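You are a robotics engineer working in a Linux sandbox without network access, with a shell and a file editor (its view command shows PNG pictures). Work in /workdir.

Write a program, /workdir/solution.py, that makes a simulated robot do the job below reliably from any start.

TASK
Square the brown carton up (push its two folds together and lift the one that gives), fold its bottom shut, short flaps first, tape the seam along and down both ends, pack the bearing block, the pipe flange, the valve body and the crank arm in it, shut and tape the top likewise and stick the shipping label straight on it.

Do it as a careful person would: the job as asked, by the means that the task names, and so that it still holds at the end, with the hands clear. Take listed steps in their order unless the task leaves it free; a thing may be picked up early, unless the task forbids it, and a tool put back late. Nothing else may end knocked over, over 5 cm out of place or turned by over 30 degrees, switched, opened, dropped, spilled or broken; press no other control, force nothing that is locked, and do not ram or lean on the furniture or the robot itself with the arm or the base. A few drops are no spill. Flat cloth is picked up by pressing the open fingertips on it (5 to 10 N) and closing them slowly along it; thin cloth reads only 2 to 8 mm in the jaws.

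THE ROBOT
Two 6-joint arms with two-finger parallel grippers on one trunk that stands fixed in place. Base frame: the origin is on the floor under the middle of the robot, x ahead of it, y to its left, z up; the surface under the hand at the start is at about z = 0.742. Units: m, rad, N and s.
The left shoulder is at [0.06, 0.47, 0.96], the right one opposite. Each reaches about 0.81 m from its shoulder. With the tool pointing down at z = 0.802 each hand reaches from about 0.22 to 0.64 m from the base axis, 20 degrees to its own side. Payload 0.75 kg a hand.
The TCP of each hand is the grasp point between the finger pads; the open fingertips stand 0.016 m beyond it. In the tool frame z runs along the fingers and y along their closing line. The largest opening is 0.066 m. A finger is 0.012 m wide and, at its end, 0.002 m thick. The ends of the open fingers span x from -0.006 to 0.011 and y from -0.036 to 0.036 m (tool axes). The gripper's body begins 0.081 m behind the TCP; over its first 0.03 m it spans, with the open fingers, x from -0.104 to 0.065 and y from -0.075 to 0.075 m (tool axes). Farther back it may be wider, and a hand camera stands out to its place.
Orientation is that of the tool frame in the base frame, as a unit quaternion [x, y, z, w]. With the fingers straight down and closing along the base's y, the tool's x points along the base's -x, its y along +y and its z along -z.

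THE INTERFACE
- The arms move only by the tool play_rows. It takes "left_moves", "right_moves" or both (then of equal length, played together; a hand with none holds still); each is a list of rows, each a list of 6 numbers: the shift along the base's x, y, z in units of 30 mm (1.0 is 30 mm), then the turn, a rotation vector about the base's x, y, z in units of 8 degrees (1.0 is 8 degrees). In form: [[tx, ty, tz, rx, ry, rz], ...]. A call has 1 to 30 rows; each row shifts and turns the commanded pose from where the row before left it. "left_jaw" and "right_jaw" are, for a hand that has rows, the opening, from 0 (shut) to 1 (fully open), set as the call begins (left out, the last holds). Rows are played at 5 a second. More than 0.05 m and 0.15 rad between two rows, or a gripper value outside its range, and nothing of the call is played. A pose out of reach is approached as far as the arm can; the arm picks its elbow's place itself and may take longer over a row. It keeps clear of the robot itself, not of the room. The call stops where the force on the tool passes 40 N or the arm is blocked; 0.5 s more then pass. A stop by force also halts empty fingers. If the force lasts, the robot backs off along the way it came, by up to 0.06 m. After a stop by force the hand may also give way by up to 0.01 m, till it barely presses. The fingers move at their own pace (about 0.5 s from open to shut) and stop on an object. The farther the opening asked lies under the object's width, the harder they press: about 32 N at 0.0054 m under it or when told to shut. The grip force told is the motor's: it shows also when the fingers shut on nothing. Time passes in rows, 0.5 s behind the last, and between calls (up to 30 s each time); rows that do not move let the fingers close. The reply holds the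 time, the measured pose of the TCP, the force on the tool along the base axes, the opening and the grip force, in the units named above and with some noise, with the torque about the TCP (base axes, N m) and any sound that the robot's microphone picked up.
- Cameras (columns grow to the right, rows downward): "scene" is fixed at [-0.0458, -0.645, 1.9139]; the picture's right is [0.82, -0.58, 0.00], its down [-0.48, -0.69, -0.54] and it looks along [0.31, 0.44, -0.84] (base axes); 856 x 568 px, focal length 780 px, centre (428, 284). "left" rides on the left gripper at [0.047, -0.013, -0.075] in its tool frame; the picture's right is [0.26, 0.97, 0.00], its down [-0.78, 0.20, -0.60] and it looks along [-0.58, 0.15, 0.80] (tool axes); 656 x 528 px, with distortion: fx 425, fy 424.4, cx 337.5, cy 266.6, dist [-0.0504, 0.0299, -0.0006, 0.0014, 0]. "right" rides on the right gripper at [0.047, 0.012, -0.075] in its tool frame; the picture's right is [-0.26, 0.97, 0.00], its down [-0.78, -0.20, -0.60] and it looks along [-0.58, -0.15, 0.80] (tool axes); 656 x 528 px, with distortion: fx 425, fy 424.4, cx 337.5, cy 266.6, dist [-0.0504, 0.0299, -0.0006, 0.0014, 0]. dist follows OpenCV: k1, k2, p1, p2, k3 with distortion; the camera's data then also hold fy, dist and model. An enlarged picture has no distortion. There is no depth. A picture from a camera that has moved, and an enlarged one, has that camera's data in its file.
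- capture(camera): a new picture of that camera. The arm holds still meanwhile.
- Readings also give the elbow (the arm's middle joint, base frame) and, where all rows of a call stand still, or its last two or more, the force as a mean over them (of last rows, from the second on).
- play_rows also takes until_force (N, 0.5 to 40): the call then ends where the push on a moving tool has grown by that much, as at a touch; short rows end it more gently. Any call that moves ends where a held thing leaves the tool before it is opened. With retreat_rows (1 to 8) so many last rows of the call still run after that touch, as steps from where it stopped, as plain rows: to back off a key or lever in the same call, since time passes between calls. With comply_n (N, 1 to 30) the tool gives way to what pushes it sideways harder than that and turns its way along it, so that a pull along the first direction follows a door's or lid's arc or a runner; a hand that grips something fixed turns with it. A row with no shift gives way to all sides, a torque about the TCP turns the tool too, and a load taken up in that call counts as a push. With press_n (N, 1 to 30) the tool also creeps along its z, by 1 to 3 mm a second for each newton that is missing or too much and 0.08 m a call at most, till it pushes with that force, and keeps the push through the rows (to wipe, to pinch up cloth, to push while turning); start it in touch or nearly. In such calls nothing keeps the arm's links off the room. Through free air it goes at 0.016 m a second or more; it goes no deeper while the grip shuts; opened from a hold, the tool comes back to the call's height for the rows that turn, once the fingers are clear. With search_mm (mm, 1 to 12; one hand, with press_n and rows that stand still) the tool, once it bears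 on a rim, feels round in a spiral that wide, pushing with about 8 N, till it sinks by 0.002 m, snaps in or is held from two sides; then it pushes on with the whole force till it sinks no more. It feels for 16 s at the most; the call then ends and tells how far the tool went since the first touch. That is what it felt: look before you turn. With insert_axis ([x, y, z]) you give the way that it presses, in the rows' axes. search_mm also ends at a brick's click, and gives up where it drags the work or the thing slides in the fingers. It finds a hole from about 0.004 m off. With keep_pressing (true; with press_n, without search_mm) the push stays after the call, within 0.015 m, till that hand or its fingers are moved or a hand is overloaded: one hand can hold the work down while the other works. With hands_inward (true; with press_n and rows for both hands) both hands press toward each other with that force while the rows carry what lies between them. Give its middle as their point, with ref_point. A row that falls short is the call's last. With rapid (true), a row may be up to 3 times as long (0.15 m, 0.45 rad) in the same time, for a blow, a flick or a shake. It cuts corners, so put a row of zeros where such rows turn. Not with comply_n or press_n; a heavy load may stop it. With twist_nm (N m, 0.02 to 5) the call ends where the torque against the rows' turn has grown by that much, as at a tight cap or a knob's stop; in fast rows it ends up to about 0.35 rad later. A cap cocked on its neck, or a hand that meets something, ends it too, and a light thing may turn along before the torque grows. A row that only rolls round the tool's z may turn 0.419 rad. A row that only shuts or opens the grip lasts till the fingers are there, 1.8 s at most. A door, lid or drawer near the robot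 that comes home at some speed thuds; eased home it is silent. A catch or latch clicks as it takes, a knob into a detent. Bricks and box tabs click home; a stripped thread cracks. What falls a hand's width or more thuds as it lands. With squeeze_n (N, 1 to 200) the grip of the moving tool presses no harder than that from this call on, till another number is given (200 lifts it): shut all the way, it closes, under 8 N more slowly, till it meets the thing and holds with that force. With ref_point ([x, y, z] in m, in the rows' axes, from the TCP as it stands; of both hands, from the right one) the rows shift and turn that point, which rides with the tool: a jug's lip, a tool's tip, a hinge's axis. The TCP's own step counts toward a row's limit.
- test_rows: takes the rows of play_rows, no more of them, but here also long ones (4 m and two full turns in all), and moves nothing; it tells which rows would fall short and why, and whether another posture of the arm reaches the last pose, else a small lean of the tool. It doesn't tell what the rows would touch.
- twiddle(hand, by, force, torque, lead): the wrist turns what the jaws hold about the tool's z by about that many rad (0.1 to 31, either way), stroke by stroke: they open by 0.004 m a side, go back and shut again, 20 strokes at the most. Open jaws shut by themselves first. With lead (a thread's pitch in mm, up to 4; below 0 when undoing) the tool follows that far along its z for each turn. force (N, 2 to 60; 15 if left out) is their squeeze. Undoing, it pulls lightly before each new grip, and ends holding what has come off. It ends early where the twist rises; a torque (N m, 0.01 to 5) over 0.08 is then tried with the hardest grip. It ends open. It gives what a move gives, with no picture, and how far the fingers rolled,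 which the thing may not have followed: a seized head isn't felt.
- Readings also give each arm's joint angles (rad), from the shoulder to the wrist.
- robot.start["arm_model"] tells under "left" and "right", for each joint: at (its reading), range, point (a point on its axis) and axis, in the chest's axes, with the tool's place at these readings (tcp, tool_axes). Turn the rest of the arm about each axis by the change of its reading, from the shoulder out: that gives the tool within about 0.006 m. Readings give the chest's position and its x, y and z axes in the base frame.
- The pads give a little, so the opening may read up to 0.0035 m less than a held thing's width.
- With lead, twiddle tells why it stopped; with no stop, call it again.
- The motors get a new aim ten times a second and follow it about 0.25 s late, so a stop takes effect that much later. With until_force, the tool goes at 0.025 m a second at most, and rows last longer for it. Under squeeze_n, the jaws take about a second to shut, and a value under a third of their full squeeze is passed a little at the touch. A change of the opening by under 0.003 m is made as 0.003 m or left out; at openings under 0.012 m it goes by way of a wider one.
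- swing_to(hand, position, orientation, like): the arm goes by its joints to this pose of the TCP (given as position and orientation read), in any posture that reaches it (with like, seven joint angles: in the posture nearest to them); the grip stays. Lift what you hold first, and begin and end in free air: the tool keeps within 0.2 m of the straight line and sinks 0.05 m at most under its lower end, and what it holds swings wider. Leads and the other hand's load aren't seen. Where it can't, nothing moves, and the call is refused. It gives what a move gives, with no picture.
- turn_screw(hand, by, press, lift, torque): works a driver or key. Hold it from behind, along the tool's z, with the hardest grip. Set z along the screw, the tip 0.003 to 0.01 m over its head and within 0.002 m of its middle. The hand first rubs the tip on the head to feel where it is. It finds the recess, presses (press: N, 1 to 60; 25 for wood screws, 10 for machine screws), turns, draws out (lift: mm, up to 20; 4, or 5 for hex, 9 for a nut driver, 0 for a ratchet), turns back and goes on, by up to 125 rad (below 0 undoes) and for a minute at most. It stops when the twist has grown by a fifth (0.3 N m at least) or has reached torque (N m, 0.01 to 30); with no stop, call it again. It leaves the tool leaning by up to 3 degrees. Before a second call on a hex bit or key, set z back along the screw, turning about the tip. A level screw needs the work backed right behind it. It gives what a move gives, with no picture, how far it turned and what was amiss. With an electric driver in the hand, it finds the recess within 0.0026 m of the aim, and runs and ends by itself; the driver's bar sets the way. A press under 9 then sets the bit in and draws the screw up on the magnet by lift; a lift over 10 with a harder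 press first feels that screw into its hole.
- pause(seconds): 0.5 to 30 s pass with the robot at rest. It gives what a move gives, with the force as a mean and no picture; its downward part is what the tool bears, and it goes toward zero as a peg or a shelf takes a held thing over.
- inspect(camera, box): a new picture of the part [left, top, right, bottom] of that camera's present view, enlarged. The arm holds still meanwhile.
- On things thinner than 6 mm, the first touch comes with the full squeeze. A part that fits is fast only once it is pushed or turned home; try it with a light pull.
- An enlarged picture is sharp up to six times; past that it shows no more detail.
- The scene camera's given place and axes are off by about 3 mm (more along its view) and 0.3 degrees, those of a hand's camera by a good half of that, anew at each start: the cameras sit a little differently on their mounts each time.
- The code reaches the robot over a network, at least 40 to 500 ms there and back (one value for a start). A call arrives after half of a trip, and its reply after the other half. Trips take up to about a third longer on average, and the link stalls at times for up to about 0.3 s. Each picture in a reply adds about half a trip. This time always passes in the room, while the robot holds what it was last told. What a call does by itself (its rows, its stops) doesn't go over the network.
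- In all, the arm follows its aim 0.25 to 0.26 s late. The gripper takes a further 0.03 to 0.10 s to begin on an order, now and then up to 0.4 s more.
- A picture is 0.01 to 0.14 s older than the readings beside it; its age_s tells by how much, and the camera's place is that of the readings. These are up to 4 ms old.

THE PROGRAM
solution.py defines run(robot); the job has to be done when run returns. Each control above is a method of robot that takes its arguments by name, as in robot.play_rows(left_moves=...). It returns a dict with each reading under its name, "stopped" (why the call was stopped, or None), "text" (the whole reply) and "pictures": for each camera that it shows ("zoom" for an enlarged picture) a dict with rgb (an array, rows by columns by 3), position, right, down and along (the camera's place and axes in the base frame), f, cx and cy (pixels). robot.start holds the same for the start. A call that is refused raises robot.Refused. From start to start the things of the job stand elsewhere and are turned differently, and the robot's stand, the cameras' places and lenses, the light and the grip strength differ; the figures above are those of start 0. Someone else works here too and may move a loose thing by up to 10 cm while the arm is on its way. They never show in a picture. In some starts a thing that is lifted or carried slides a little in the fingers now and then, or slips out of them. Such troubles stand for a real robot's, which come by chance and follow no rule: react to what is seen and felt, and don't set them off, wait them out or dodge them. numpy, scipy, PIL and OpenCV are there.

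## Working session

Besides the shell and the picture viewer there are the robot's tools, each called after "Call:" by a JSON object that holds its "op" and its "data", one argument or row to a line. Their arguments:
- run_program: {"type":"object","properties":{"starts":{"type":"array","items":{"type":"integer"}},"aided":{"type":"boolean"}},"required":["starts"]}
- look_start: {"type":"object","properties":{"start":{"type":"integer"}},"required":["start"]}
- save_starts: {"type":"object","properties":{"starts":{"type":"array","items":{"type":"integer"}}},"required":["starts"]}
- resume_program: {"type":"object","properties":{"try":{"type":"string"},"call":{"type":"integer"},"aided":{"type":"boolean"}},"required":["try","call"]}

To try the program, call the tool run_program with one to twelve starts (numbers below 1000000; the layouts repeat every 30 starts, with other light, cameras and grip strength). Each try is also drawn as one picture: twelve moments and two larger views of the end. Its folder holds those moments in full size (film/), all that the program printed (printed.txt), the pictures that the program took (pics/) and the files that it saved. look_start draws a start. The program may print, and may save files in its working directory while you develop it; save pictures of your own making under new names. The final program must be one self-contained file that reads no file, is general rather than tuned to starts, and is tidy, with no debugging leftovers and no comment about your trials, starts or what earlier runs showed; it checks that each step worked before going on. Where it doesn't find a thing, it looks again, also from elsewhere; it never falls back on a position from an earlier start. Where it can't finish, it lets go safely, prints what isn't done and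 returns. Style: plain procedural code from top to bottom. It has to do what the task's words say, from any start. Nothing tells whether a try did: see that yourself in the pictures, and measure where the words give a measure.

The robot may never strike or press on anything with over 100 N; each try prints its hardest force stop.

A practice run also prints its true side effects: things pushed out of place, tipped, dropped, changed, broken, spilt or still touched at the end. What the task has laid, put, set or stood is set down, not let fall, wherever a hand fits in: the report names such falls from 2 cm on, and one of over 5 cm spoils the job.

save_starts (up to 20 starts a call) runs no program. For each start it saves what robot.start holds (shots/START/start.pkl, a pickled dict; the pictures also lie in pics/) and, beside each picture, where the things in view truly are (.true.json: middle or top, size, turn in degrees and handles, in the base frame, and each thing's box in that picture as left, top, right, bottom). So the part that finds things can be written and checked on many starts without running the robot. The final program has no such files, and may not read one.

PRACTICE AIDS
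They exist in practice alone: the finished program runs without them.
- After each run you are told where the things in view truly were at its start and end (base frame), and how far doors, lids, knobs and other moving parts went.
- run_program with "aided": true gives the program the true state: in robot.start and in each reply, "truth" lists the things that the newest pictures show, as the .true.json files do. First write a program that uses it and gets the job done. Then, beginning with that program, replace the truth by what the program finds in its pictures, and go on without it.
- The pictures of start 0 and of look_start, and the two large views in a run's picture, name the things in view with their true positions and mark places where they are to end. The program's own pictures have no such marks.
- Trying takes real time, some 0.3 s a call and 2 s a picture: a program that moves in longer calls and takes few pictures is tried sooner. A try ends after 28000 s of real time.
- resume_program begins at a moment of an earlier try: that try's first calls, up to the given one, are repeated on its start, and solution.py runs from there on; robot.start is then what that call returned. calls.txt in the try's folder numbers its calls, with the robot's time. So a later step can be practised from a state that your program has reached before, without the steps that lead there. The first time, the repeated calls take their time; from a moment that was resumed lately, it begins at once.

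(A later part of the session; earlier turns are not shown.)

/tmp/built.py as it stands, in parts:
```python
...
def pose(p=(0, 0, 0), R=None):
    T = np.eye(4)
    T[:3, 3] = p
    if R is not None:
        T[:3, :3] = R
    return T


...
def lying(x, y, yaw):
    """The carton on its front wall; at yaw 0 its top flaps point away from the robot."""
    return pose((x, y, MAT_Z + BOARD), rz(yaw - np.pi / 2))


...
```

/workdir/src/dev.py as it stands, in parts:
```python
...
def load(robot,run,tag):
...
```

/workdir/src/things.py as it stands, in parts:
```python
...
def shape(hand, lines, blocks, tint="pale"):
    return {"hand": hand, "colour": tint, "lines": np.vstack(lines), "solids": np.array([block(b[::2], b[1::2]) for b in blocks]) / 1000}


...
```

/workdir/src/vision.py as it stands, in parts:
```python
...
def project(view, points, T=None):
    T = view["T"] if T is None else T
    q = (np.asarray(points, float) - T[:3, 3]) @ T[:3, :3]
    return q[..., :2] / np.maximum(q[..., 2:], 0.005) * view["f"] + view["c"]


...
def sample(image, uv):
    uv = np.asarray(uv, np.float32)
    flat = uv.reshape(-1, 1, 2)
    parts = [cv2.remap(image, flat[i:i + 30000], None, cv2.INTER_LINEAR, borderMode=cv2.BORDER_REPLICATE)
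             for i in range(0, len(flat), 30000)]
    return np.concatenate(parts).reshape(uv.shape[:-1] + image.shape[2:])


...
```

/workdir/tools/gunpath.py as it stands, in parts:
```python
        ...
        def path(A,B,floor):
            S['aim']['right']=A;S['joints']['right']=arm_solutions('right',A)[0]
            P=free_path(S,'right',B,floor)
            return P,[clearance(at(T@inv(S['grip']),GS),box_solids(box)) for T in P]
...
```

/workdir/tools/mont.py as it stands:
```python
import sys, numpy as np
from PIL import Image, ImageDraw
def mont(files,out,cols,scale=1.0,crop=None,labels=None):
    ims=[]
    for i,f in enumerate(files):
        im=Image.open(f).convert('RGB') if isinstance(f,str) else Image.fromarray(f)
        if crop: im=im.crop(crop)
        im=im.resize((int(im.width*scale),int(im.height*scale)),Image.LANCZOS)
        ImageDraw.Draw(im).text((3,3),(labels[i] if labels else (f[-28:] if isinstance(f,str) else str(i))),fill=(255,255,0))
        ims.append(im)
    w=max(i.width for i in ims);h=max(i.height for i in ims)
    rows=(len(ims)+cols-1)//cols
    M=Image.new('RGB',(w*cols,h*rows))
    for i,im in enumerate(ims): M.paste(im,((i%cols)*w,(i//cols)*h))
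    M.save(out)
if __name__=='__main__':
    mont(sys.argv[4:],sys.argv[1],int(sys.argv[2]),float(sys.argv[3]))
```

```bash
cd /workdir && cat src/things.py src/carton.py | cut -c1-220
```

```text
from carton import *

# ---------------------------------------------------------------- the other things on the bench


def chain(points, z, shut=True):
    """Lines through points given in mm, at a height."""
    p = np.column_stack([points, np.full(len(points), z)]) / 1000
    return np.stack([p, np.roll(p, -1, 0)], 1)[:len(p) - (not shut)]


def arc(x, y, radius, first=0, last=360):
    angles = np.linspace(first, last, max(3, int(abs(last - first) * min(radius, 15) / 200)) + 1) * DEG
    return np.column_stack([x + radius * np.cos(angles), y + radius * np.sin(angles)])


def ring(x, y, radius, z):
    return chain(arc(x, y, radius), z, False)


def hole(x, y, radius, z):
    return chain(arc(x, y, radius, 360, 0), z, False)


def mirrored(quarter):
    half = np.vstack([quarter, quarter[::-1] * vec(-1, 1)])
    return np.vstack([half, -half])


def shape(hand, lines, blocks, tint="pale"):
    return {"hand": hand, "colour": tint, "lines": np.vstack(lines), "solids": np.array([block(b[::2], b[1::2]) for b in blocks]) / 1000}


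# Each thing's frame lies on the bench under its middle. Its lines are those of its upper faces; its blocks enclose it.
SHAPES = {
    "bearing block": shape(
        "left",
        [chain([(20.5, 11.5), (37, 11.5), (37, 20.5), (-37, 20.5), (-37, 11.5), (-20.5, 11.5),
                *arc(0, -2, 18.5, 185, 355)], 27),
         hole(0, -2, 10, 27)],
        [(-42, 42, 11, 21, 0, 28), (-20, 20, -21, 11, 0, 27)]),
    "valve body": shape(
        "left",
        [chain(mirrored(vec((24, 14), (20, 18))), 34), hole(0, 0, 9, 34)],
        [(-24, 24, -18, 18, 0, 34), (-36, 36, -12, 12, 5, 29)]),
    "pipe flange": shape(
        "right",
        [chain(mirrored(vec((38, 8), (12, 22))), 8), hole(28, 0, 4.5, 8), hole(-28, 0, 4.5, 8), hole(0, 0, 10, 32)],
        [(-38, 38, -12, 12, 0, 8), (-22, 22, -21, 21, 0, 8), (-13, 13, -13, 13, 8, 32)]),
    "crank arm": shape(
        "right",
        [chain(arc(-30.5, 0, 14.5, 40, 320), 24, False), hole(-30.5, 0, 7, 24), hole(35, 0, 4, 16),
         chain([(-17, -8.5), (26, -5.5), *arc(35, 0, 10, -135, 135), (26, 5.5), (-17, 8.5)], 16, False)],
        [(-44, -17, -14, 14, 0, 24), (-17, 45, -10, 10, 0, 17)]),
    "tape gun": shape(
        "right",
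        [ring(35.5, 9.2, 37, 54), chain([(-30, -7), (-153, -7), (-153, -29), (-30, -29)], 43, False)],
        [(-154, -20, -29, -7, 0, 46), (-20, 90, -45, 63, 0, 58), (90, 154, -62, 0, 0, 54)], "red"),
    "label": shape(
        "left",
        [chain(mirrored(vec((57, 38))), 75)],
        [(-33, 86, -60, 60, 0, 75), (-57, -33, -38, 38, 72, 76)]),
}
PARTS = ("bearing block", "pipe flange", "valve body", "crank arm")


def thing_frame(x, y, yaw, z=TABLE_Z):
    return pose((x, y, z), rz(yaw))


def search_thing(view, name, z, xs, ys):
    """The place and turn at which a thing's lines best match the edges in a view, and how well."""
    lines, cell = SHAPES[name]["lines"], xs[1] - xs[0]
    counts = np.maximum(np.round(np.linalg.norm(lines[:, 1] - lines[:, 0], axis=1) / cell), 1).astype(int)
    points = np.vstack([a + (np.arange(n)[:, None] + 0.5) / n * (b - a) for (a, b), n in zip(lines, counts)])
    inward = np.repeat([unit(np.cross(EZ, b - a)) for a, b in lines], counts, 0)
    image, rises = cv2.GaussianBlur(colour(view, SHAPES[name]["colour"]), (0, 0), 1.2), {}
    for level in np.unique(points[:, 2].round(4)):
        laid, seen = ground_map(view, image, z + level, xs, ys)
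        slope = np.array(np.gradient(laid)) * cv2.erode(seen.astype(np.uint8), np.ones((3, 3), np.uint8))
        rises[level] = (slope / np.hypot(np.hypot(*slope), 0.08)).astype(np.float32)
    half, best = int(np.abs(points[:, :2]).max() * 1.45 / cell) + 1, (-1.0, None)
    for yaw in np.arange(-np.pi, np.pi, 2.2 / half * 1.45):
        cells, ways, total = np.round(points @ rz(yaw).T / cell).astype(int) + half, inward @ rz(yaw).T, 0.0
        for level, slope in rises.items():
            own = points[:, 2].round(4) == level
            for k in (0, 1):
                kernel = np.zeros((2 * half + 1,) * 2, np.float32)
                np.add.at(kernel, (cells[own, 0], cells[own, 1]), ways[own, k] / len(points))
                total = total + cv2.filter2D(slope[k], -1, kernel, borderType=cv2.BORDER_CONSTANT)
        i, j = np.unravel_index(np.argmax(total), total.shape)
        if total[i, j] > best[0]:
            best = (total[i, j], vec(xs[i], ys[j], yaw))
    return best[1], best[0]


def fit_thing(S, views, name, place, z=TABLE_Z):
    """A thing's frame fitted from a first guess, and the share of its lines that agrees."""
    def model(x):
        return [(SHAPES[name]["colour"], at(thing_frame(*x, z), SHAPES[name]["lines"]))]

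    x, _, counts = fit_outlines(S, model, place, (0.01, 0.01, 0.2), views, (9, 6, 4, 3), 4)
    show_fit(views, model(x))
    return thing_frame(*x, z), counts[:, 1].sum() / max(counts[:, 0].sum(), 25)


def overhead(hand, target, distance, swing=0.0):
    """A pose from which the hand's camera looks down on the target, as steeply as the arm's reach allows."""
    bearing = bearing_of(target - shoulder(hand))
    poses = (viewing_pose(hand, target, distance, leaning(tilt * DEG, bearing, bearing + swing + np.pi / 2)) for tilt in range(-15, 40, 5))
    return best_of(poses, lambda T: ease(hand, [T])[0] / 0.4)[0]


def spot(S, view, name, middle, span, z=TABLE_Z):
    """The frame of a thing that this view shows within a span of the middle, or None."""
    xs, ys = (np.arange(c - span, c + span, 0.002) for c in middle[:2])
    place, score = search_thing(view, name, z, xs, ys)
    frame, share = fit_thing(S, [view], name, place, z) if score > 0.5 else (None, 0.0)
    note("spot", name, place, score, share)
    if score + share < 1.35:
        return None
    return frame @ pose(R=rz(np.pi)) if name == "label" and frame[0, 0] < 0 else frame


def remember(S, name, frame):
    S["things"][name], S["solids"][name] = frame, at(frame, SHAPES[name]["solids"])


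def scan(S, names):
    """Look over the bench from one place after another till all these things are seen; returns those that weren't."""
    names = list(names)
    for x, y, swing in ((0.42, 0.37, 0), (0.30, 0.28, 25), (0.32, 0.50, 0), (0.52, 0.28, -25), (0.52, 0.52, 0), (0.42, 0.40, 70), (0.36, 0.16, 0)):
        targets = {hand: vec(x, y * SIDE[hand], TABLE_Z) for hand in HANDS if any(SHAPES[name]["hand"] == hand for name in names)}
        if not targets:
            break
        travel(S, **{hand: overhead(hand, target, 0.42, SIDE[hand] * swing * DEG) for hand, target in targets.items()},
               floor=1.0, jaws={hand: JAW for hand in targets})
        rest(S)
        views = {hand: look(S, hand) for hand in targets}
        for name in list(names):
            frame = spot(S, views[SHAPES[name]["hand"]], name, targets[SHAPES[name]["hand"]], 0.26)
            if frame is not None:
                remember(S, name, frame)
                names.remove(name)
    return names


def find_thing(S, name, distance):
    """Look at a thing from close by; where it isn't at its place, search the bench for it."""
    hand = SHAPES[name]["hand"]
    for _ in range(3):
        if name in S["things"]:
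            middle = S["things"][name][:3, 3] + 0.02 * EZ
            travel(S, **{hand: overhead(hand, middle, distance)}, floor=0.97, jaws={hand: JAW})
            rest(S)
            frame = spot(S, look(S, hand), name, middle, 0.14)
            if frame is not None:
                remember(S, name, frame)
                if np.linalg.norm(frame[:2, 3] - middle[:2]) < 0.04:
                    return frame
                continue
        if scan(S, [name]):
            break
    raise Trouble("the %s can't be found" % name)


def seen_below(S, name):
    """The frame of the thing under the hovering hand, or None where it has been moved away."""
    frame = S["things"][name]
    rest(S)
    seen, share = fit_thing(S, [look(S, SHAPES[name]["hand"])], name, vec(*frame[:2, 3], bearing_of(frame[:3, 0])))
    note("still there", name, share, gap(frame, seen))
    return seen if share > 0.25 and gap(frame, seen)[0] < 0.013 else None
from survey import *

# ---------------------------------------------------------------- finding the carton in any stance

FLAP_KEYS = [(wall, end) for end in (-1, 1) for wall in WALLS]
UPPER_FLAPS = FLAP_KEYS[:4]
SHUT = np.pi / 2


def carton_state(stance, x, y, yaw, fold=np.pi / 2, flaps=None):
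    return {"stance": stance, "place": vec(x, y, yaw), "fold": fold, "flaps": dict(flaps or {})}


def middle_frame(box):
    """Frame in the middle between the walls, with the axes of the carton's own."""
    x, y, yaw = box["place"]
    pitch, z = {"lying": (0.0, BOARD + WIDTH / 2 * np.sin(box["fold"])), "bottom up": (-np.pi / 2, HALF_LONG + FLAP),
               "upright": (-np.pi / 2, HALF_LONG + BOARD / 2)}[box["stance"]]
    return pose((x, y, MAT_Z + z), rz(yaw - np.pi / 2) @ rot(EX * pitch))


def front_frame(box):
    return middle_frame(box) @ pose(-WIDTH / 2 * vec(np.cos(box["fold"]), 0, np.sin(box["fold"])))


def box_solids(box):
    return carton_solids(front_frame(box), box["fold"], box["flaps"])


def surface_points(solids, count=5):
    """Points spread through a set of blocks."""
    share = np.random.default_rng(0).uniform(0.04, 0.96, (len(solids), count * count, 3))
    return (solids[:, :1] + np.einsum("kni,kij->knj", share, solids[:, [4, 2, 1]] - solids[:, :1])).reshape(-1, 3)


def best_place(views, name, points, centre, shifts, turns):
    """The shift and turn about the centre that put the most of the points on the colour in all views, and that share."""
    best = (-1.0, None, None)
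    for turn in turns:
        moved = ((points - centre) @ rz(turn).T + centre)[None] + shifts[:, None]
        total = 0.0
        for view in views:
            known = np.where(view["hidden"] > 0, np.float32(0.6), colour(view, name))
            total = total + sample(cv2.copyMakeBorder(known, 1, 1, 1, 1, cv2.BORDER_CONSTANT, value=0.5), project(view, moved) + 1).mean(1)
        total = total / len(views) - 0.05 * np.linalg.norm(shifts, axis=1) - 0.01 * abs(turn)
        best = max(best, (total.max(), shifts[np.argmax(total)], turn), key=lambda b: b[0])
    return best[1], best[2], best[0]


def searched(box, views):
    """The carton moved to where the views show its colour."""
    shift, turn, _ = best_place(views, "card", surface_points(box_solids(box), 3), middle_frame(box)[:3, 3], shift_grid(0.13, 0.013), np.arange(-40, 41, 8) * DEG)
    return box | {"place": box["place"] + (*shift[:2], turn)}


def fit_carton(S, box, views, loose=(), fold_spread=0.1):
    """Fit the carton's place, its walls' angle and its loose flaps. Returns it and the share of its outline that agrees."""
    def state(x):
        return carton_state(box["stance"], *x[:4], box["flaps"] | dict(zip(loose, x[4:])))

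    start = np.concatenate([box["place"], [box["fold"]], [box["flaps"].get(key, 0.0) for key in loose]])
    sigma = np.concatenate([vec(0.03, 0.03, 0.15, fold_spread), np.full(len(loose), 0.3)])
    x, _, counts = fit_outlines(S, lambda x: [("card", box_solids(state(x)))], start, sigma, views, (30, 20, 12, 8, 5, 4), 8)
    return state(x), counts[:, 1].sum() / max(counts[:, 0].sum(), 60)


def lookout(hand, target, swing=0.0, distance=0.40):
    """A pose on the hand's own side from which its camera sees the target."""
    bearing = np.arctan2(*(target - shoulder(hand))[1::-1]) + swing
    return viewing_pose(hand, target, distance, leaning(15 * DEG, bearing, bearing + np.pi / 2))


def find_carton(S, *guesses, hands=HANDS, loose=(), fold_spread=0.1):
    """Look at the carton with these hands and the scene camera, from other places if need be. The first guess is likeliest."""
    best = (guesses[0], 0.0)
    for swing in (0.0, 25 * DEG, -20 * DEG):
        target = middle_frame(best[0] if best[1] > 0.4 else guesses[0])[:3, 3]
        attempt(S, travel, **{hand: lookout(hand, target, SIDE[hand] * swing) for hand in hands}, floor=1.03, jaws={hand: JAW for hand in hands})
        rest(S)
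        views = [look(S, hand) for hand in hands] + [look_closely(S, target + block((-0.17, -0.2, -0.1), (0.17, 0.2, 0.14)))]
        for moved in (lambda guess: guess, lambda guess: searched(guess, views), lambda guess: guess | {"place": best[0]["place"]}):
            if best[1] < 0.82:
                fits = [fit_carton(S, moved(guess), views, loose, fold_spread) for guess in guesses]
                note("shares", [round(fit[1], 2) for fit in fits])
                best = max([best, fits[0]] + [(box, share - 0.02) for box, share in fits[1:]], key=lambda fit: fit[1])
        note("carton is", best[0]["stance"], best[0]["place"][:2], np.round(vec(best[0]["place"][2], best[0]["fold"], *(best[0]["flaps"][key] for key in loose)) / DEG, 1), round(best[1], 2))
        show_fit(views, [("card", box_solids(best[0]))])
        if best[1] > 0.65:
            break
    if best[1] < 0.45:
        raise Trouble("the carton can't be made out")
    S["box"], S["views"] = best[0], views
    return best[0]


# ---------------------------------------------------------------- standing the carton on end


def roof_grip(box, along, rolled):
    """The fingers reach over the upper long flap and pinch the wall behind its crease."""
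    roof = front_frame(box) @ wall_frames(box["fold"])["back"]
    return roof @ pose((along, -HALF_LONG - 0.001, -BOARD / 2), axes(EY, -EZ if rolled else EZ))


def standing_poses(box, goal, along, rolled):
    """The hand's way from the lying carton's roof to where the carton stands with that end up."""
    first, last = roof_grip(box, along, rolled), roof_grip(goal | {"fold": box["fold"]}, along, rolled)
    pitch, yaw = -np.pi / 2 * middle_frame(box)[:3, 0], goal["place"][2] - box["place"][2]
    ahead = first[:3, 2]
    poses = [shifted(turned(first, tilt * DEG * np.cross(EZ, ahead), first[:3, 3]), up * EZ - back * ahead)
             for tilt, back, up in ((18, 0.115, 0.10), (18, 0.115, 0), (12, 0.03, 0), (0, 0, 0), (0, 0, 0.05))]
    for s in np.linspace(0, 1, 9)[1:]:
        drop = (2 * HALF_LONG + FLAP) * np.sin(s * np.pi / 2) + (WIDTH + BOARD) * np.cos(s * np.pi / 2)
        p = first[:3, 3] + s * (last[:3, 3] - first[:3, 3])
        poses.append(pose((p[0], p[1], MAT_Z + drop + 0.05), rz(s * s * yaw) @ rot(s * pitch) @ first[:3, :3]))
    return poses + [last, shifted(last, 0.11 * EZ)]


def plan_standing(box, goal):
    """The hand that takes the carton best, and its way."""
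    ways = [(hand, standing_poses(box, goal | {"place": goal["place"] - (0, 0, back)}, along, rolled))
            for hand in HANDS for back in (0, np.pi) for along in (0, -0.05, 0.05) for rolled in (False, True)]
    return max(ways, key=lambda way: min(0.7, ease(*way)[0]))


def stand_on_end(S, box, goal):
    """Take the lying carton by its roof and stand it up with its near end on top."""
    hand, poses = plan_standing(box, goal)
    note("stand", hand, ease(hand, poses)[0])
    travel(S, **{hand: poses, other_hand(hand): parked(other_hand(hand))}, floor=0.96, jaws={hand: 0.05})
    go(S, hand, poses[1])
    settle(S, hand)
    go(S, hand, poses[2:4], step=0.015, turn=0.08)
    settle(S, hand, within=0.003)
    peek(S, "in")
    set_jaw(S, hand, 0.0, 5)
    note("width", width(S, hand))
    S["taken"][hand] = (poses[3], BOARD)
    go(S, hand, poses[4], step=0.012)
    go(S, hand, poses[5:-2], step=0.02, turn=0.1)
    go(S, hand, shifted(poses[-2], 0.012 * EZ), step=0.012)
    settle(S, hand)
    feel(S, hand, -EZ, 0.024, behind=0.002)
    peek(S, "down")
    release(S, hand, 0.035)
    go(S, hand, shifted(S["aim"][hand], 0.115 * EZ), step=0.02)


# ---------------------------------------------------------------- turning the carton over between two hands

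SIDE_GRIP = vec(0, 0.014, 0)


def bearing_of(v):
    return np.arctan2(v[1], v[0])


def flipping_frames(box, goal, sense):
    """Frames on the line between the hands, as the carton goes up, over and down, with the share of the turn."""
    start, end = middle_frame(box) @ pose(SIDE_GRIP), middle_frame(goal) @ pose(-SIDE_GRIP)
    corners = block((-LENGTH / 2, -HALF_LONG - BOARD, 0), (LENGTH / 2 + BOARD, HALF_LONG + FLAP, 0)) - SIDE_GRIP
    frames = []
    for s in np.linspace(0, 1, 15):
        R = rz(s * (goal["place"][2] - box["place"][2])) @ start[:3, :3] @ rz(sense * s * np.pi)
        p = start[:3, 3] + s * (end[:3, 3] - start[:3, 3])
        frames.append((pose((p[0], p[1], MAT_Z + 0.022 - (corners @ R[2]).min()), R), s))
    return [(start, 0.0)] + frames + [(pose(end[:3, 3], frames[-1][0][:3, :3]), 1.0)]


def inward_of(hand, T):
    return -SIDE[hand] * T[:3, 2]


def side_poses(hand, frames, tilt, aside, closing, turning):
    """A hand's fingertips on its long wall all the way: two of them that turn with the carton, or both as one pivot."""
    poses = []
    for T, s in frames:
        inward = inward_of(hand, T)
        if turning:
            across = T[:3, :3] @ vec(np.cos(closing), np.sin(closing), 0)
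            down = T[:3, :3] @ vec(-np.sin(closing), np.cos(closing), 0) * np.sign(np.cos(closing))
            roll = tilt * np.cos(s * np.pi) + aside
            R = axes(np.cos(roll) * inward + np.sin(roll) * down, across)
        else:
            R = leaning(np.pi / 2 - tilt, bearing_of(inward) + aside, bearing_of(inward) + aside + closing)
        poses.append(tip_pose(T[:3, 3] - inward * (WIDTH / 2 + BOARD + 0.005 * abs(R[:, 0] @ inward)), R))
    return poses


def obstacles(S, *but):
    """Blocks round the things that lie on the bench."""
    return np.concatenate([solids for name, solids in S["solids"].items() if name not in but])


def room_over_bench(S, T, opening=0.0):
    """How far the hand keeps from the bench and from the things on it."""
    solids = at(T, hand_solids(opening))
    lowest = solids[2:, :, 2].min()
    return lowest - MAT_Z if lowest > 0.85 else min(lowest - MAT_Z, clearance(solids, obstacles(S)))


def plan_side(S, hand, frames, turning):
    def room(poses):
        worst = 1.0
        for k in (0, -1, -3, -5, 3):
            body, T, inward = at(poses[k], hand_solids(0.0)[2:].reshape(-1, 3)), frames[k][0], inward_of(hand, frames[k][0])
            off = (T[:3, 3] - body) @ inward - WIDTH / 2 - BOARD
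            worst = min(worst, off.min() / 0.02, room_over_bench(S, shifted(poses[k], -0.01 * inward), JAW * turning) / 0.025)
        return worst

    def square_on(poses):
        return (0.29 - max(abs(T[:3, 0] @ inward_of(hand, F) + 0.03) for T, (F, _) in zip(poses, frames))) / 0.04

    if turning:
        turns = [(t, a, c) for c in (0, 180, 15, 195, -15, 165) for t, a in ((13, -2), (13, 2), (15, -2), (15, 2), (10, 0))]
    else:
        turns = [(t, a, c) for a in (0, 20, -20, 35, -35) for t in (35, 45, 25)
                 for c in (0, 180, 30, 210, -30, 150, 60, 240, -60, 120, 90, -90)]
    return best_of((side_poses(hand, frames, *vec(*turn) * DEG, turning) for turn in turns), square_on, lambda poses: ease(hand, poses[::2])[0] / 0.7, room)


def plan_turn_over(S, box, goal):
    plans = []
    for sense in (1, -1):
        frames = flipping_frames(box, goal, sense)
        for turner in HANDS:
            sides = {hand: plan_side(S, hand, frames, hand == turner) for hand in HANDS}
            plans.append((min(side[1] for side in sides.values()), turner, frames, {hand: side[0] for hand, side in sides.items()}))
            note("turn over", sense, turner, [side[1] for side in sides.values()])
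    return max(plans, key=lambda plan: plan[0])


def carry_between(S, frames, poses, turner=None, force=6.0):
    """Squeeze the carton between the hands and take it through the frames, as long as it stays between them."""
    def apart(k, out, up=0.0):
        return [shifted(poses[hand][k], up * EZ - out * inward_of(hand, frames[k][0])) for hand in HANDS]

    def squeeze(k, newton):
        S["push"] = {hand: newton * inward_of(hand, frames[k][0]) for hand in HANDS}

    def held():
        note("span", np.linalg.norm(tip(S, "left") - tip(S, "right")) - WIDTH - 2 * BOARD, lag(S, "left")[:3] * 1000, lag(S, "right")[:3] * 1000)
        return abs(np.linalg.norm(tip(S, "left") - tip(S, "right")) - WIDTH - 2 * BOARD) < 0.016

    travel(S, *apart(0, 0.045, 0.12), floor=0.96, jaws={hand: JAW * (hand == turner) for hand in HANDS})
    move(S, *apart(0, 0.03, 0.01))
    move(S, *apart(0, 0.012), step=0.01)
    settle(S, *HANDS)
    move(S, *apart(0, 0.0), step=0.004)
    squeeze(0, force)
    follow(S, *([T] * 4 for T in apart(0, 0.0)))
    peek(S, "held")
    for k in range(1, len(frames)):
        if not held():
            break
        squeeze(k, force)
        move(S, *apart(k, 0.0, -0.004 * (turner is not None and k == len(frames) - 1)), step=0.008, turn=0.08)
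    squeeze(k, 0.0)
    move(S, *(shifted(S["aim"][hand], -0.015 * inward_of(hand, frames[k][0]) + 0.008 * EZ) for hand in HANDS), step=0.005)
    peek(S, "down")
    move(S, *(shifted(S["aim"][hand], 0.13 * EZ - 0.04 * inward_of(hand, frames[k][0])) for hand in HANDS))


def turn_over(S, box, goal):
    _, turner, frames, poses = plan_turn_over(S, box, goal)
    carry_between(S, frames, poses, turner)


def shift_carton(S, box, goal):
    """Slide the standing carton to a better place between the two hands."""
    level = pose((0, -0.03 * (box["stance"] == "upright"), 0))
    first, last = middle_frame(box) @ level, middle_frame(goal) @ level
    frames = [(blend(first, last, s), s) for s in np.linspace(0, 1, 6)]
    sides = {hand: plan_side(S, hand, frames, False) for hand in HANDS}
    note("shift", [side[1] for side in sides.values()])
    carry_between(S, frames, {hand: side[0] for hand, side in sides.items()})
```

```bash
cd /workdir && cat src/seam.py src/parts.py | cut -c1-220; cat tools/cams.py
```

```text
from gun import *

# ---------------------------------------------------------------- looking at the tape


def seam_points(box, along, across):
    """Points on the tape's way: along the top from its middle, and on down the end walls."""
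    u, v = np.meshgrid(along, across, indexing="ij")
    return at(seam_frame(box), np.stack([np.clip(u, -END, END) - v * np.tan(box["fold"] - np.pi / 2), v, np.minimum(END - abs(u), 0.0)], -1))


def end_view(S, box, end):
    """A picture of the far (-1) or the near (1) end wall and of the top beside it."""
    hand, frame = HANDS[end < 0], seam_frame(box)
    target = at(frame, (end * END, 0, -0.015))
    things = np.concatenate([obstacles(S, *S["packed"]), box_solids(box), ROBOT_BODY])
    viewing = remembering(lambda x: viewing_pose(hand, target, x[3], leaning(*x[:3])))

    def facing(x):
        sight = unit(at(viewing(x), HAND_CAMERA) - target) @ frame[:3, :3]
        return [(end * sight[0] - 0.3) / 0.3, (sight[2] - 0.3) / 0.25, (0.34 - x[3]) / 0.06]

    starts = [vec(25 * DEG, towards * DEG, closing * DEG, 0.25) for towards in range(0, 360, 45) for closing in range(0, 360, 45)]
    x = climb(starts, (0.1, 0.2, 0.2, 0.02), facing, lambda x: ease(hand, [viewing(x)])[0] / 0.4, lambda x: room_for(viewing(x), things, JAW) / 0.04, rounds=150)
    note("end view", end, x[:3] / DEG, x[3], facing(x))
    travel(S, **{hand: viewing(x), other_hand(hand): parked(other_hand(hand))}, floor=frame[2, 3] + 0.06, jaws={hand: JAW})
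    rest(S)
    return look(S, hand)


def tape_shown(box, views):
    """For each two centimetres of the tape's way: 1 where a view shows tape, 0 where the views show bare board, else nan."""
    along = np.concatenate([-END - vec(0.052, 0.032, 0.012), np.linspace(-0.104, 0.104, 12), END + vec(0.012, 0.032, 0.052)])
    points = seam_points(box, (along[:, None] + vec(-0.004, 0, 0.004)).ravel(), vec(-0.05, -0.043, -0.036, -0.012, -0.007, 0.007, 0.012, 0.036, 0.043, 0.05))
    normals = np.where(abs(along[:, None]) > END, np.sign(along[:, None]) * EX, EZ) @ seam_frame(box)[:3, :3].T
    contrast = np.full(len(along), np.nan)
    for view in views:
        uv, sight = project(view, points), view["T"][:3, 3] - points[1::3, 4]
        clear = sample(cv2.copyMakeBorder(view["hidden"].astype(np.float32), 2, 2, 2, 2, cv2.BORDER_CONSTANT, value=1), uv + 2).reshape(len(along), -1).max(1) < 0.5
        clear &= np.sum(sight * normals, 1) > 0.2 * np.linalg.norm(sight, axis=1)
        tint = sample(view["red"] - view["blue"], uv).reshape(len(along), 3, -1)
        one, band, other = (np.median(part, (1, 2)) for part in np.split(tint, (3, 7), axis=2))
        contrast = np.fmax(contrast, np.where(clear, band - np.maximum(one, other), np.nan))
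    note("tape", np.round(contrast, 2))
    return np.where(np.isnan(contrast), np.nan, contrast > 0.18)
from flaps import *

# ---------------------------------------------------------------- packing

FLOOR_Z = MAT_Z + 2 * BOARD
# For each part: where the fingertips take it, its width there, the degrees between its pairs of faces (0 where it is round),
# and its quarter of the carton's floor.
HOLDS = {"bearing block": (vec(0, -0.001, 0.011), 0.039, 90, vec(-1, -1)),
         "pipe flange": (vec(0, 0, 0.014), 0.029, 0, vec(1, 1)),
         "valve body": (vec(0, 0, 0.015), 0.036, 180, vec(-1, 1)),
         "crank arm": (vec(-0.0305, 0, 0.008), 0.029, 0, vec(1, -1))}


def floor_frame(box):
    """Frame on the carton's floor: x along it, away from the robot, and z up."""
    return pose((*box["place"][:2], FLOOR_Z), rz(box["place"][2] - np.pi / 2))


def part_grip(name, twist, pitch):
    return tip_pose(HOLDS[name][0], rz(twist) @ ry(pitch) @ axes(-EZ, EY))


def packing_poses(name, box, x):
    """The tool in the part's frame and the part in the carton, for a twist and pitch of the grip and a place, turn and tilt."""
    twist, pitch, u, v, turn, *tilt = x
    placed = pose((u, v, 0), rot((*tilt, 0)) @ rz(turn))
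    lowest = at(placed, SHAPES[name]["solids"])[..., 2].min()
    return part_grip(name, twist, pitch), floor_frame(box) @ shifted(placed, -lowest * EZ)


def round_about(S, name):
    return np.concatenate([obstacles(S, name), box_solids(S["box"]), ROBOT_BODY])


def taking_ratings(name, frame, others, twist, pitch):
    """How much room the hand has with this grip on the lying part, and how well the arm reaches it."""
    grip, size = part_grip(name, twist, pitch), HOLDS[name][1]
    return [room_for(frame @ grip, others, size + 0.015) / 0.006, room_for(grip, SHAPES[name]["solids"], size + 0.008) / 0.005 + 0.5,
            ease(SHAPES[name]["hand"], [frame @ grip])[0] / 0.5, (26 * DEG - abs(pitch)) / 0.1]


def rated_grips(name, frame, others, degrees):
    return {(twist, pitch): min(taking_ratings(name, frame, others, twist, pitch))
            for twist in np.arange(0, 360, HOLDS[name][2] or degrees) * DEG for pitch in (0, -0.25, 0.25)}


def plan_packing(S, name, box):
    """The grip and the part's frame in the carton."""
    hand, solids, carton = SHAPES[name]["hand"], SHAPES[name]["solids"], box_solids(box)
    _, size, facets, quarter = HOLDS[name]
    inside = np.concatenate([carton[np.ptp(carton[..., 2], axis=1) > 0.02]] + [S["solids"][other] for other in S["packed"]])
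    frame, others = S["things"][name], round_about(S, name)

    def in_quarter(x):
        corners = at(inv(floor_frame(box)) @ packing_poses(name, box, x)[1], solids).reshape(-1, 3)[:, :2] * quarter
        return [*(corners.min(0) + 0.003) / 0.006, *(vec(LENGTH, WIDTH) / 2 - corners.max(0)) / 0.008, (16 * DEG - np.hypot(*x[5:])) / 0.07]

    def placing(x):
        grip, placed = packing_poses(name, box, x)
        return [ease(hand, [placed @ grip, shifted(placed @ grip, 0.11 * EZ)])[0] / 0.45,
                room_for(placed @ grip, inside, size + 0.008) / 0.007, clearance(at(placed, solids), inside) / 0.007]

    scores = rated_grips(name, frame, others, 30)
    starts = [vec(*grip, *(quarter * (0.046, 0.031)), turn, 0.15 * quarter[1], 0) for turn in (0, np.pi)
              for grip, score in scores.items() if score >= min(0.0, max(scores.values()))]
    x = climb(starts, (0.15 * (facets == 0), 0.08, 0.004, 0.003, 0.08, 0.05, 0.05), in_quarter, lambda x: taking_ratings(name, frame, others, *x[:2]), placing)
    note("pack plan", name, x[:2] / DEG, x[2:4] * 1000, x[4:] / DEG, np.round(in_quarter(x), 1), np.round(taking_ratings(name, frame, others, *x[:2]), 1), np.round(placing(x), 1))
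    return packing_poses(name, box, x)


def plan_sliding(S, name):
    """The tool with its shut fingertips on a part's bore, and the shift that takes the part to the freest place nearby."""
    hand, frame, others = SHAPES[name]["hand"], S["things"][name], round_about(S, name)
    solids, bore = S["solids"][name], at(frame, (*HOLDS[name][0][:2], SHAPES[name]["solids"][..., 2].max() - 0.002))
    poses = [tip_pose(bore, leaning(tilt * DEG, towards * DEG, (towards + back) * DEG)) for tilt in (0, 15, 28) for towards in range(0, 360, 30) for back in (0, 180)]
    T = best_of(poses, lambda T: ease(hand, [T])[0] / 0.5, lambda T: room_for(T, others) / 0.012)[0]
    shifts = [length * rz(towards * DEG)[:, 0] for length in (0.035, 0.05, 0.07) for towards in range(0, 360, 20)]
    shift = best_of(shifts, lambda d: (solids[..., 0].min() + d[0] - S["mat"][0] + BENCH_EDGE) / 0.015, lambda d: ease(hand, [shifted(T, d)])[0] / 0.5,
                    lambda d: min(min(clearance(solids + s * d, others), room_for(shifted(T, s * d), others)) / 0.01 for s in (1, 0.5)),
                    lambda d: sorted(rated_grips(name, shifted(frame, d), others, 60).values())[-3] / 0.8)[0]
    note("slide", name, T[:3, 2], room_for(T, others), shift * 1000)
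    return T, shift


def slide_part(S, name):
    hand, (T, shift) = SHAPES[name]["hand"], plan_sliding(S, name)
    travel(S, **{hand: shifted(T, -0.07 * T[:3, 2])}, floor=0.84, jaws={hand: 0.0})
    go(S, hand, shifted(T, -0.015 * T[:3, 2]), step=0.015)
    settle(S, hand)
    bear_along(S, {hand: [(shifted(T, s * shift), 3 * s * unit(shift) - 5 * EZ) for s in np.linspace(0, 1, 5)]}, most=2.5, step=0.005)
    peek(S, "slid")
    withdraw(S, hand)
    remember(S, name, shifted(S["things"][name], shift))


def take_part(S, name, grip):
    """Close the jaws on a part and lift it."""
    hand, size, T = SHAPES[name]["hand"], HOLDS[name][1], S["things"][name] @ grip
    travel(S, **{hand: shifted(T, -0.07 * T[:3, 2])}, floor=0.84, jaws={hand: size + 0.015})
    go(S, hand, shifted(T, -0.035 * T[:3, 2]), step=0.015)
    settle(S, hand)
    frame = seen_below(S, name)
    if frame is None:
        raise Trouble("the %s has been moved" % name)
    T = frame @ grip
    go(S, hand, T, step=0.012)
    settle(S, hand, tries=2)
    set_jaw(S, hand, 0.0, 5)
    S["taken"][hand] = (T, size)
    if holds(S, hand, size):
        S["load"][hand] = (TIP, 1.5)
        go(S, hand, shifted(T, 0.05 * EZ), step=0.012)
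    note("lifted", lag(S, hand) * 1000, width(S, hand))
    if not holds(S, hand, size):
        release(S, hand, size + 0.015)
        raise Trouble("the %s isn't in the jaws" % name)


def put_part(S, name, T):
    """Lower the held part into the carton till it stands, and let go."""
    hand, size = SHAPES[name]["hand"], HOLDS[name][1]
    above = eased(hand, shifted(T, 0.205 * EZ))
    travel(S, **{hand: above}, floor=0.97)
    settle(S, hand, within=0.004, tries=1)
    for height, step in ((0.11, 0.025), (0.045, 0.02), (0.010, 0.012)):
        go(S, hand, shifted(T, height * EZ), step=step)
        settle(S, hand, tries=2)
    feel(S, hand, -EZ, 0.02, step=0.003, behind=0.003)
    note("set down", (tool(S, hand)[:3, 3] - T[:3, 3]) * 1000, lag(S, hand) * 1000, width(S, hand))
    release(S, hand, size + 0.008)
    go(S, hand, shifted(T, 0.03 * EZ), step=0.01)
    go(S, hand, [shifted(T, 0.11 * EZ), above])


def move_part(S, name):
    hand = SHAPES[name]["hand"]
    travel(S, **{other_hand(hand): parked(other_hand(hand))}, floor=0.98)
    for slides in range(3):
        find_thing(S, name, 0.24)
        grip, placed = plan_packing(S, name, S["box"])
        if room_for(S["things"][name] @ grip, round_about(S, name), HOLDS[name][1] + 0.015) > 0.001 * (1 - slides):
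            break
        slide_part(S, name)
    else:
        raise Trouble("the fingers have no room round the %s" % name)
    take_part(S, name, grip)
    put_part(S, name, placed @ grip)


def seen_in_carton(S, name):
    """The frame of a part on the carton's floor, looked for from over the opening, or None."""
    hand, floor = SHAPES[name]["hand"], floor_frame(S["box"])
    target, bearing = at(floor, (*HOLDS[name][3] * (0.03, 0.02), 0.02)), bearing_of(floor[:3, 3] - shoulder(hand))
    poses = [viewing_pose(hand, target, 0.33, leaning(tilt * DEG, bearing + towards * DEG, bearing + (90 + swing) * DEG))
             for tilt in (0, 10, 20, 30) for towards in range(0, 360, 45) for swing in (0, -30, 30, -60, 60)]
    for place in (vec(0, 0), HOLDS[name][3] * (0.04, 0.02), HOLDS[name][3] * (-0.04, -0.02)):
        T = best_of(poses, lambda T: 1.3 - np.linalg.norm(at(inv(floor) @ T, HAND_CAMERA)[:2] - place) / 0.08, lambda T: ease(hand, [T])[0] / 0.3)[0]
        travel(S, **{hand: T, other_hand(hand): parked(other_hand(hand))}, floor=0.96, jaws={hand: JAW})
        rest(S)
        note("over", at(inv(floor) @ T, HAND_CAMERA))
        frame = spot(S, look(S, hand), name, floor[:3, 3], 0.12, FLOOR_Z)
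        if frame is not None:
            return frame
    return None


def pack(S, name):
    for _ in range(4):
        attempt(S, move_part, name)
        find_carton(S, S["box"], loose=UPPER_FLAPS)
        frame = seen_in_carton(S, name)
        if frame is not None:
            note("packed", name, at(inv(floor_frame(S["box"])), frame[:3, 3]) * 1000)
            remember(S, name, frame)
            S["packed"].append(name)
            return
    raise Trouble("the %s isn't in the carton" % name)
import glob,json,sys,cv2,numpy as np,pickle,os
sys.path[:0]=['/workdir/src']
from main import *
lay=pickle.load(open('tools/layouts.pkl','rb'))
rows=[];seen=set()
for d in sorted(glob.glob('shots/*'))+sorted(glob.glob('runs/1[01]*_start*')):
    s=int(d.split('start')[-1].split('/')[-1])
    if s in seen or not os.path.exists(d+'/pics/000_left.json'): continue
    c=lay[s%30]['brown carton'];T=lying(c['centre'][0],c['centre'][1],(c['yaw']+90)*DEG)
    P=at(T,np.array([(u,v,.008) for u in np.linspace(-.08,.23,25) for v in np.linspace(-.1,.1,15)]))
    seen.add(s)
    for cam in('left','right','scene'):
        j=json.load(open(f'{d}/pics/000_{cam}.json'));im=cv2.imread(f'{d}/pics/000_{cam}.png')[...,::-1]
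        v={'T':pose(j['position'],np.column_stack([j['right'],j['down'],j['along']])),'f':j['f'],'c':vec(j['cx'],j['cy'])}
        uv=project(v,P);k=(uv[:,0]>5)&(uv[:,0]<im.shape[1]-5)&(uv[:,1]>5)&(uv[:,1]<im.shape[0]-5)
        if k.sum()<20: continue
        px=sample(cv2.GaussianBlur(im.astype('f4'),(0,0),1.5),uv[k]);px=px[(px[:,0]>px[:,2]*1.15)&(px[:,0]>50)]
        if len(px)<15: continue
        m=np.median(px,0);l=np.log(m+6);rows.append((s,cam,*m.round(),l[0]-l[1],l[2]-l[1],l[0]-l[2]))
pickle.dump(rows,open('tools/cams.pkl','wb'))
print(len(rows),len(seen))
f=lambda r:'%d %s %d %d %d r %.2f b %.2f r-b %.2f'%r
for name,key in(('bright',lambda r:-r[3]),('dark',lambda r:r[3]),('low r',lambda r:r[5]),('high r',lambda r:-r[5]),('low r-b',lambda r:r[7])):
    print(name);[print('  ',f(r)) for r in sorted(rows,key=key)[:9]]
print(np.percentile([r[3] for r in rows],[5,25,50,75,95]))
```

```bash
cd /workdir && ls runs/118_start124/pics | grep png | head -70 | tr '\n' ' '; cat runs/118_start124/log.txt | cut -c1-260 | head -30; python3 tools/mont.py /tmp/m.png 4 0.55 $(ls runs/118_start124/pics/*right.png | head -8) && echo ok
```

```text
000_left.png 000_right.png 000_scene.png 005_scene.png 006_left.png 007_right.png 011_zoom.png 015_left.png 019_left.png 023_left.png 027_left.png 032_left.png 036_left.png 042_right.png 046_right.png 050_right.png 054_right.png 058_right.png 062_right.png 068_scene.png 069_left.png 070_right.png 074_zoom.png 077_left.png 081_left.png 085_left.png 089_left.png 094_left.png 097_left.png 102_right.png 106_right.png 109_right.png 113_right.png 117_right.png 120_right.png 125_scene.png 126_left.png 127_right.png 130_zoom.png 134_left.png 137_left.png 141_left.png 144_left.png 149_left.png 152_left.png 157_right.png 160_right.png 163_right.png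 167_right.png 170_right.png 174_right.png 176_zoom.png guess [0.3722, 0.0526, 0.1047]
calibrated [0.3759, 0.0585, 0.1344] [0.96, 1.0, 0.99, 0.91, 0.97, 0.99, 1.0, 0.29, 0.41, 0.64, 0.48, 0.95, 0.7] [0.2427, 0.3502, -0.3795, -2.529, -0.0512, -0.8923] [1.0541, 0.1044, -0.2949, -2.0023, -1.7926, -4.6315]
guess [0.3722, 0.0526, 0.1047]
calibrated [0.3762, 0.0585, 0.136] [0.97, 1.0, 0.98, 0.91, 0.92, 0.99, 0.99, 0.35, 0.54, 0.72, 0.89, 0.98, 0.55] [0.2098, 0.4433, -0.4943, -2.5466, -0.0143, -0.8212] [1.0267, 0.1542, -0.354, -2.0631, -1.7696, -4.7263]
guess [0.3683, 0.0521, 0.1571]
calibrated [0.3763, 0.0583, 0.1355] [0.97, 0.99, 1.0, 0.93, 0.92, 0.99, 1.0, 0.75, 0.45, 0.96, 0.88, 0.95, 0.55] [0.2161, 0.4258, -0.4807, -2.5452, -0.0405, -0.8559] [1.0119, 0.2065, -0.4205, -2.0755, -1.7265, -4.6627]
!! FAILED seen Trouble("the flat carton can't be made out") 
FAILED None None None 
ok
```

View /tmp/m.png

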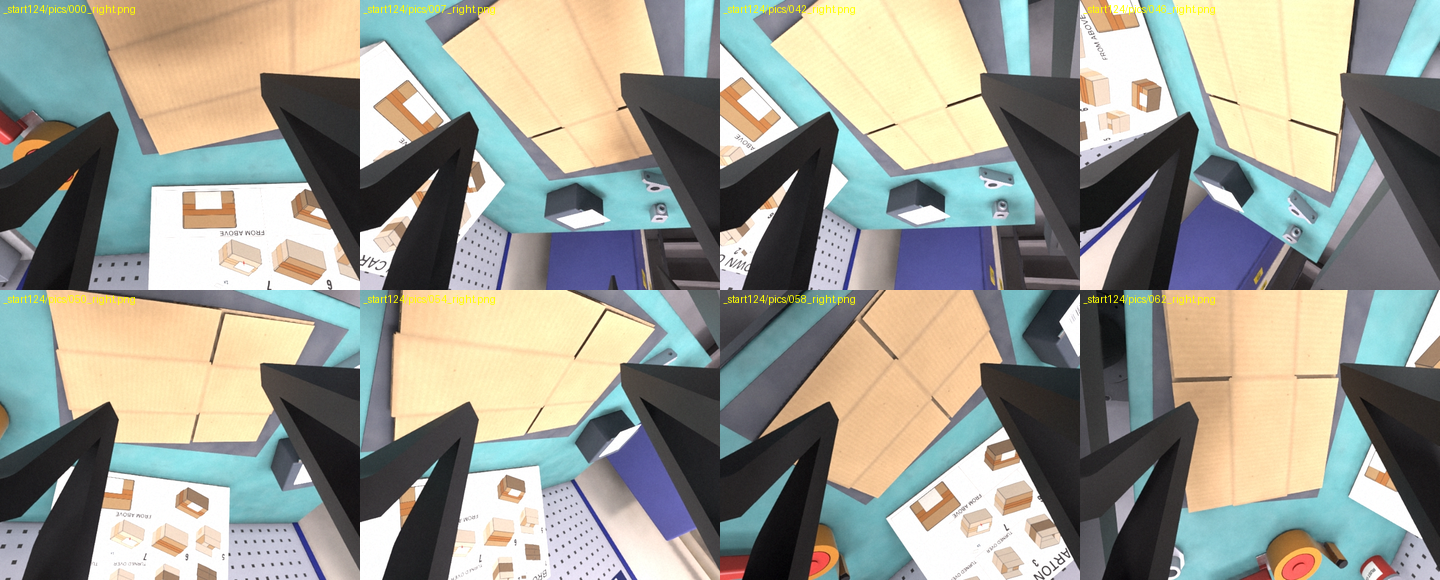

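```bash
cd /workdir && cat > tools/cams2.py <<'EOF'
import glob,json,sys,cv2,numpy as np,pickle,os
sys.path[:0]=['/workdir/src']
from main import *
lay=pickle.load(open('tools/layouts.pkl','rb'))
rows=[];seen=set()
for d in sorted(glob.glob('shots/*'))+sorted(glob.glob('runs/1[01]*_start*')):
    s=int(d.split('start')[-1].split('/')[-1])
    if s in seen or not os.path.exists(d+'/pics/000_left.json'): continue
    c=lay[s%30]['brown carton'];T=lying(c['centre'][0],c['centre'][1],(c['yaw']+90)*DEG)
    P=at(T,np.array([(u,v,.008) for u in np.linspace(-.08,.23,25) for v in np.linspace(-.1,.1,15)]))
    seen.add(s)
    for cam in('left','right','scene'):
        j=json.load(open(f'{d}/pics/000_{cam}.json'));im=cv2.imread(f'{d}/pics/000_{cam}.png')[...,::-1]
        v={'T':pose(j['position'],np.column_stack([j['right'],j['down'],j['along']])),'f':j['f'],'c':vec(j['cx'],j['cy'])}
        uv=project(v,P);k=(uv[:,0]>5)&(uv[:,0]<im.shape[1]-5)&(uv[:,1]>5)&(uv[:,1]<im.shape[0]-5)
        if k.sum()<20: continue
        soft=cv2.GaussianBlur(im.astype('f4'),(0,0),1.5)
        px=sample(soft,uv[k]);px=px[(px[:,0]>px[:,2]*1.1)&(px[:,0]>50)]
        if len(px)<15: continue
        m=np.median(px,0);l=np.log(m+6)
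        L=np.log(soft+6);r=L[...,0]-L[...,1];b=L[...,2]-L[...,1]
        t=(r<-.2)&(abs(b)<.2)&(soft[...,1]>50)
        if t.sum()<500: continue
        rows.append((s,cam,*m.round(),l[0]-l[1],l[2]-l[1],np.median(r[t]),np.median(b[t]),np.median(soft[...,1][t])))
pickle.dump(rows,open('tools/cams2.pkl','wb'))
A=np.array([r[2:] for r in rows]);ok=A[:,0]<245
print(len(rows),ok.sum())
for n,x in (('card r',A[:,3]),('card b',A[:,4]),('bench r',A[:,5]),('bench b',A[:,6]),('dr',A[:,3]-A[:,5]),('db',A[:,4]-A[:,6]),('r-b',A[:,3]-A[:,4])):
    print(n,np.percentile(x[ok],[0,1,5,50,95,99,100]).round(2))
print(np.corrcoef(A[ok].T).round(2))
f=lambda r:'%d %s %d %d %d r %.2f b %.2f bench r %.2f b %.2f g %d'%r
for name,key in(('low r-b',lambda r:r[5]-r[6]),('bright',lambda r:-r[3]),('bench r high',lambda r:-r[7])):
    print(name);[print('  ',f(r)) for r in sorted(rows,key=key)[:9]]
EOF
python3 tools/cams2.py
```

```text
587 577
card r [0.1  0.14 0.17 0.22 0.27 0.29 0.33]
card b [-0.42 -0.4  -0.37 -0.31 -0.25 -0.22 -0.18]
bench r [-0.5  -0.44 -0.42 -0.37 -0.31 -0.28 -0.27]
bench b [-0.13 -0.1  -0.08 -0.02  0.04  0.06  0.1 ]
dr [0.5  0.56 0.56 0.59 0.6  0.61 0.61]
db [-0.31 -0.31 -0.3  -0.29 -0.28 -0.27 -0.15]
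r-b [0.28 0.39 0.43 0.53 0.63 0.68 0.7 ]
[[ 1.    0.95  0.82  0.26 -0.15  0.4  -0.27  0.77]
 [ 0.95  1.    0.94 -0.04  0.06  0.12 -0.06  0.81]
 [ 0.82  0.94  1.   -0.28  0.39 -0.12  0.27  0.75]
 [ 0.26 -0.04 -0.28  1.   -0.7   0.94 -0.69 -0.03]
 [-0.15  0.06  0.39 -0.7   1.   -0.67  0.96  0.02]
 [ 0.4   0.12 -0.12  0.94 -0.67  1.   -0.69  0.18]
 [-0.27 -0.06  0.27 -0.69  0.96 -0.69  1.   -0.06]
 [ 0.77  0.81  0.75 -0.03  0.02  0.18 -0.06  1.  ]]
low r-b
   1076 left 176 160 132 r 0.10 b -0.18 bench r -0.50 b 0.10 g 139
   7 right 168 145 117 r 0.14 b -0.21 bench r -0.44 b 0.08 g 131
   1078 scene 196 168 133 r 0.15 b -0.22 bench r -0.43 b 0.06 g 130
   120 left 163 141 111 r 0.14 b -0.23 bench r -0.45 b 0.06 g 114
   1069 left 203 177 137 r 0.13 b -0.25 bench r -0.47 b 0.03 g 142
   1095 scene 170 142 114 r 0.17 b -0.21 bench r -0.42 b 0.08 g 118
   1035 right 185 159 123 r 0.14 b -0.25 bench r -0.43 b 0.05 g 151
   20 right 150 128 100 r 0.15 b -0.24 bench r -0.43 b 0.06 g 118
   7 scene 225 185 150 r 0.19 b -0.20 bench r -0.38 b 0.07 g 164
bright
   95 left 254 216 163 r 0.16 b -0.27 bench r -0.38 b 0.01 g 189
   1032 scene 252 208 157 r 0.19 b -0.28 bench r -0.34 b -0.01 g 180
   1000 right 247 206 151 r 0.18 b -0.30 bench r -0.40 b -0.01 g 182
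   62 scene 248 206 150 r 0.18 b -0.30 bench r -0.40 b -0.03 g 170
   30 left 252 202 158 r 0.21 b -0.24 bench r -0.36 b 0.04 g 187
   1037 left 248 195 140 r 0.23 b -0.32 bench r -0.36 b -0.03 g 151
   1093 right 245 195 133 r 0.22 b -0.37 bench r -0.33 b -0.08 g 180
   25 right 241 195 139 r 0.21 b -0.32 bench r -0.33 b -0.06 g 170
   111 scene 246 192 136 r 0.24 b -0.33 bench r -0.32 b -0.05 g 166
bench r high
   1051 scene 245 176 118 r 0.32 b -0.38 bench r -0.25 b -0.09 g 156
   71 right 254 190 124 r 0.28 b -0.41 bench r -0.26 b -0.12 g 173
   91 left 229 168 114 r 0.30 b -0.37 bench r -0.27 b -0.08 g 150
   1052 right 196 140 94 r 0.33 b -0.37 bench r -0.27 b -0.08 g 134
   54 right 216 158 110 r 0.30 b -0.35 bench r -0.27 b -0.06 g 146
   1058 right 232 171 115 r 0.30 b -0.38 bench r -0.27 b -0.10 g 154
   28 right 205 153 106 r 0.28 b -0.35 bench r -0.28 b -0.06 g 139
   72 scene 197 147 104 r 0.28 b -0.33 bench r -0.28 b -0.05 g 134
   1007 scene 214 161 115 r 0.28 b -0.32 bench r -0.29 b -0.03 g 150
```

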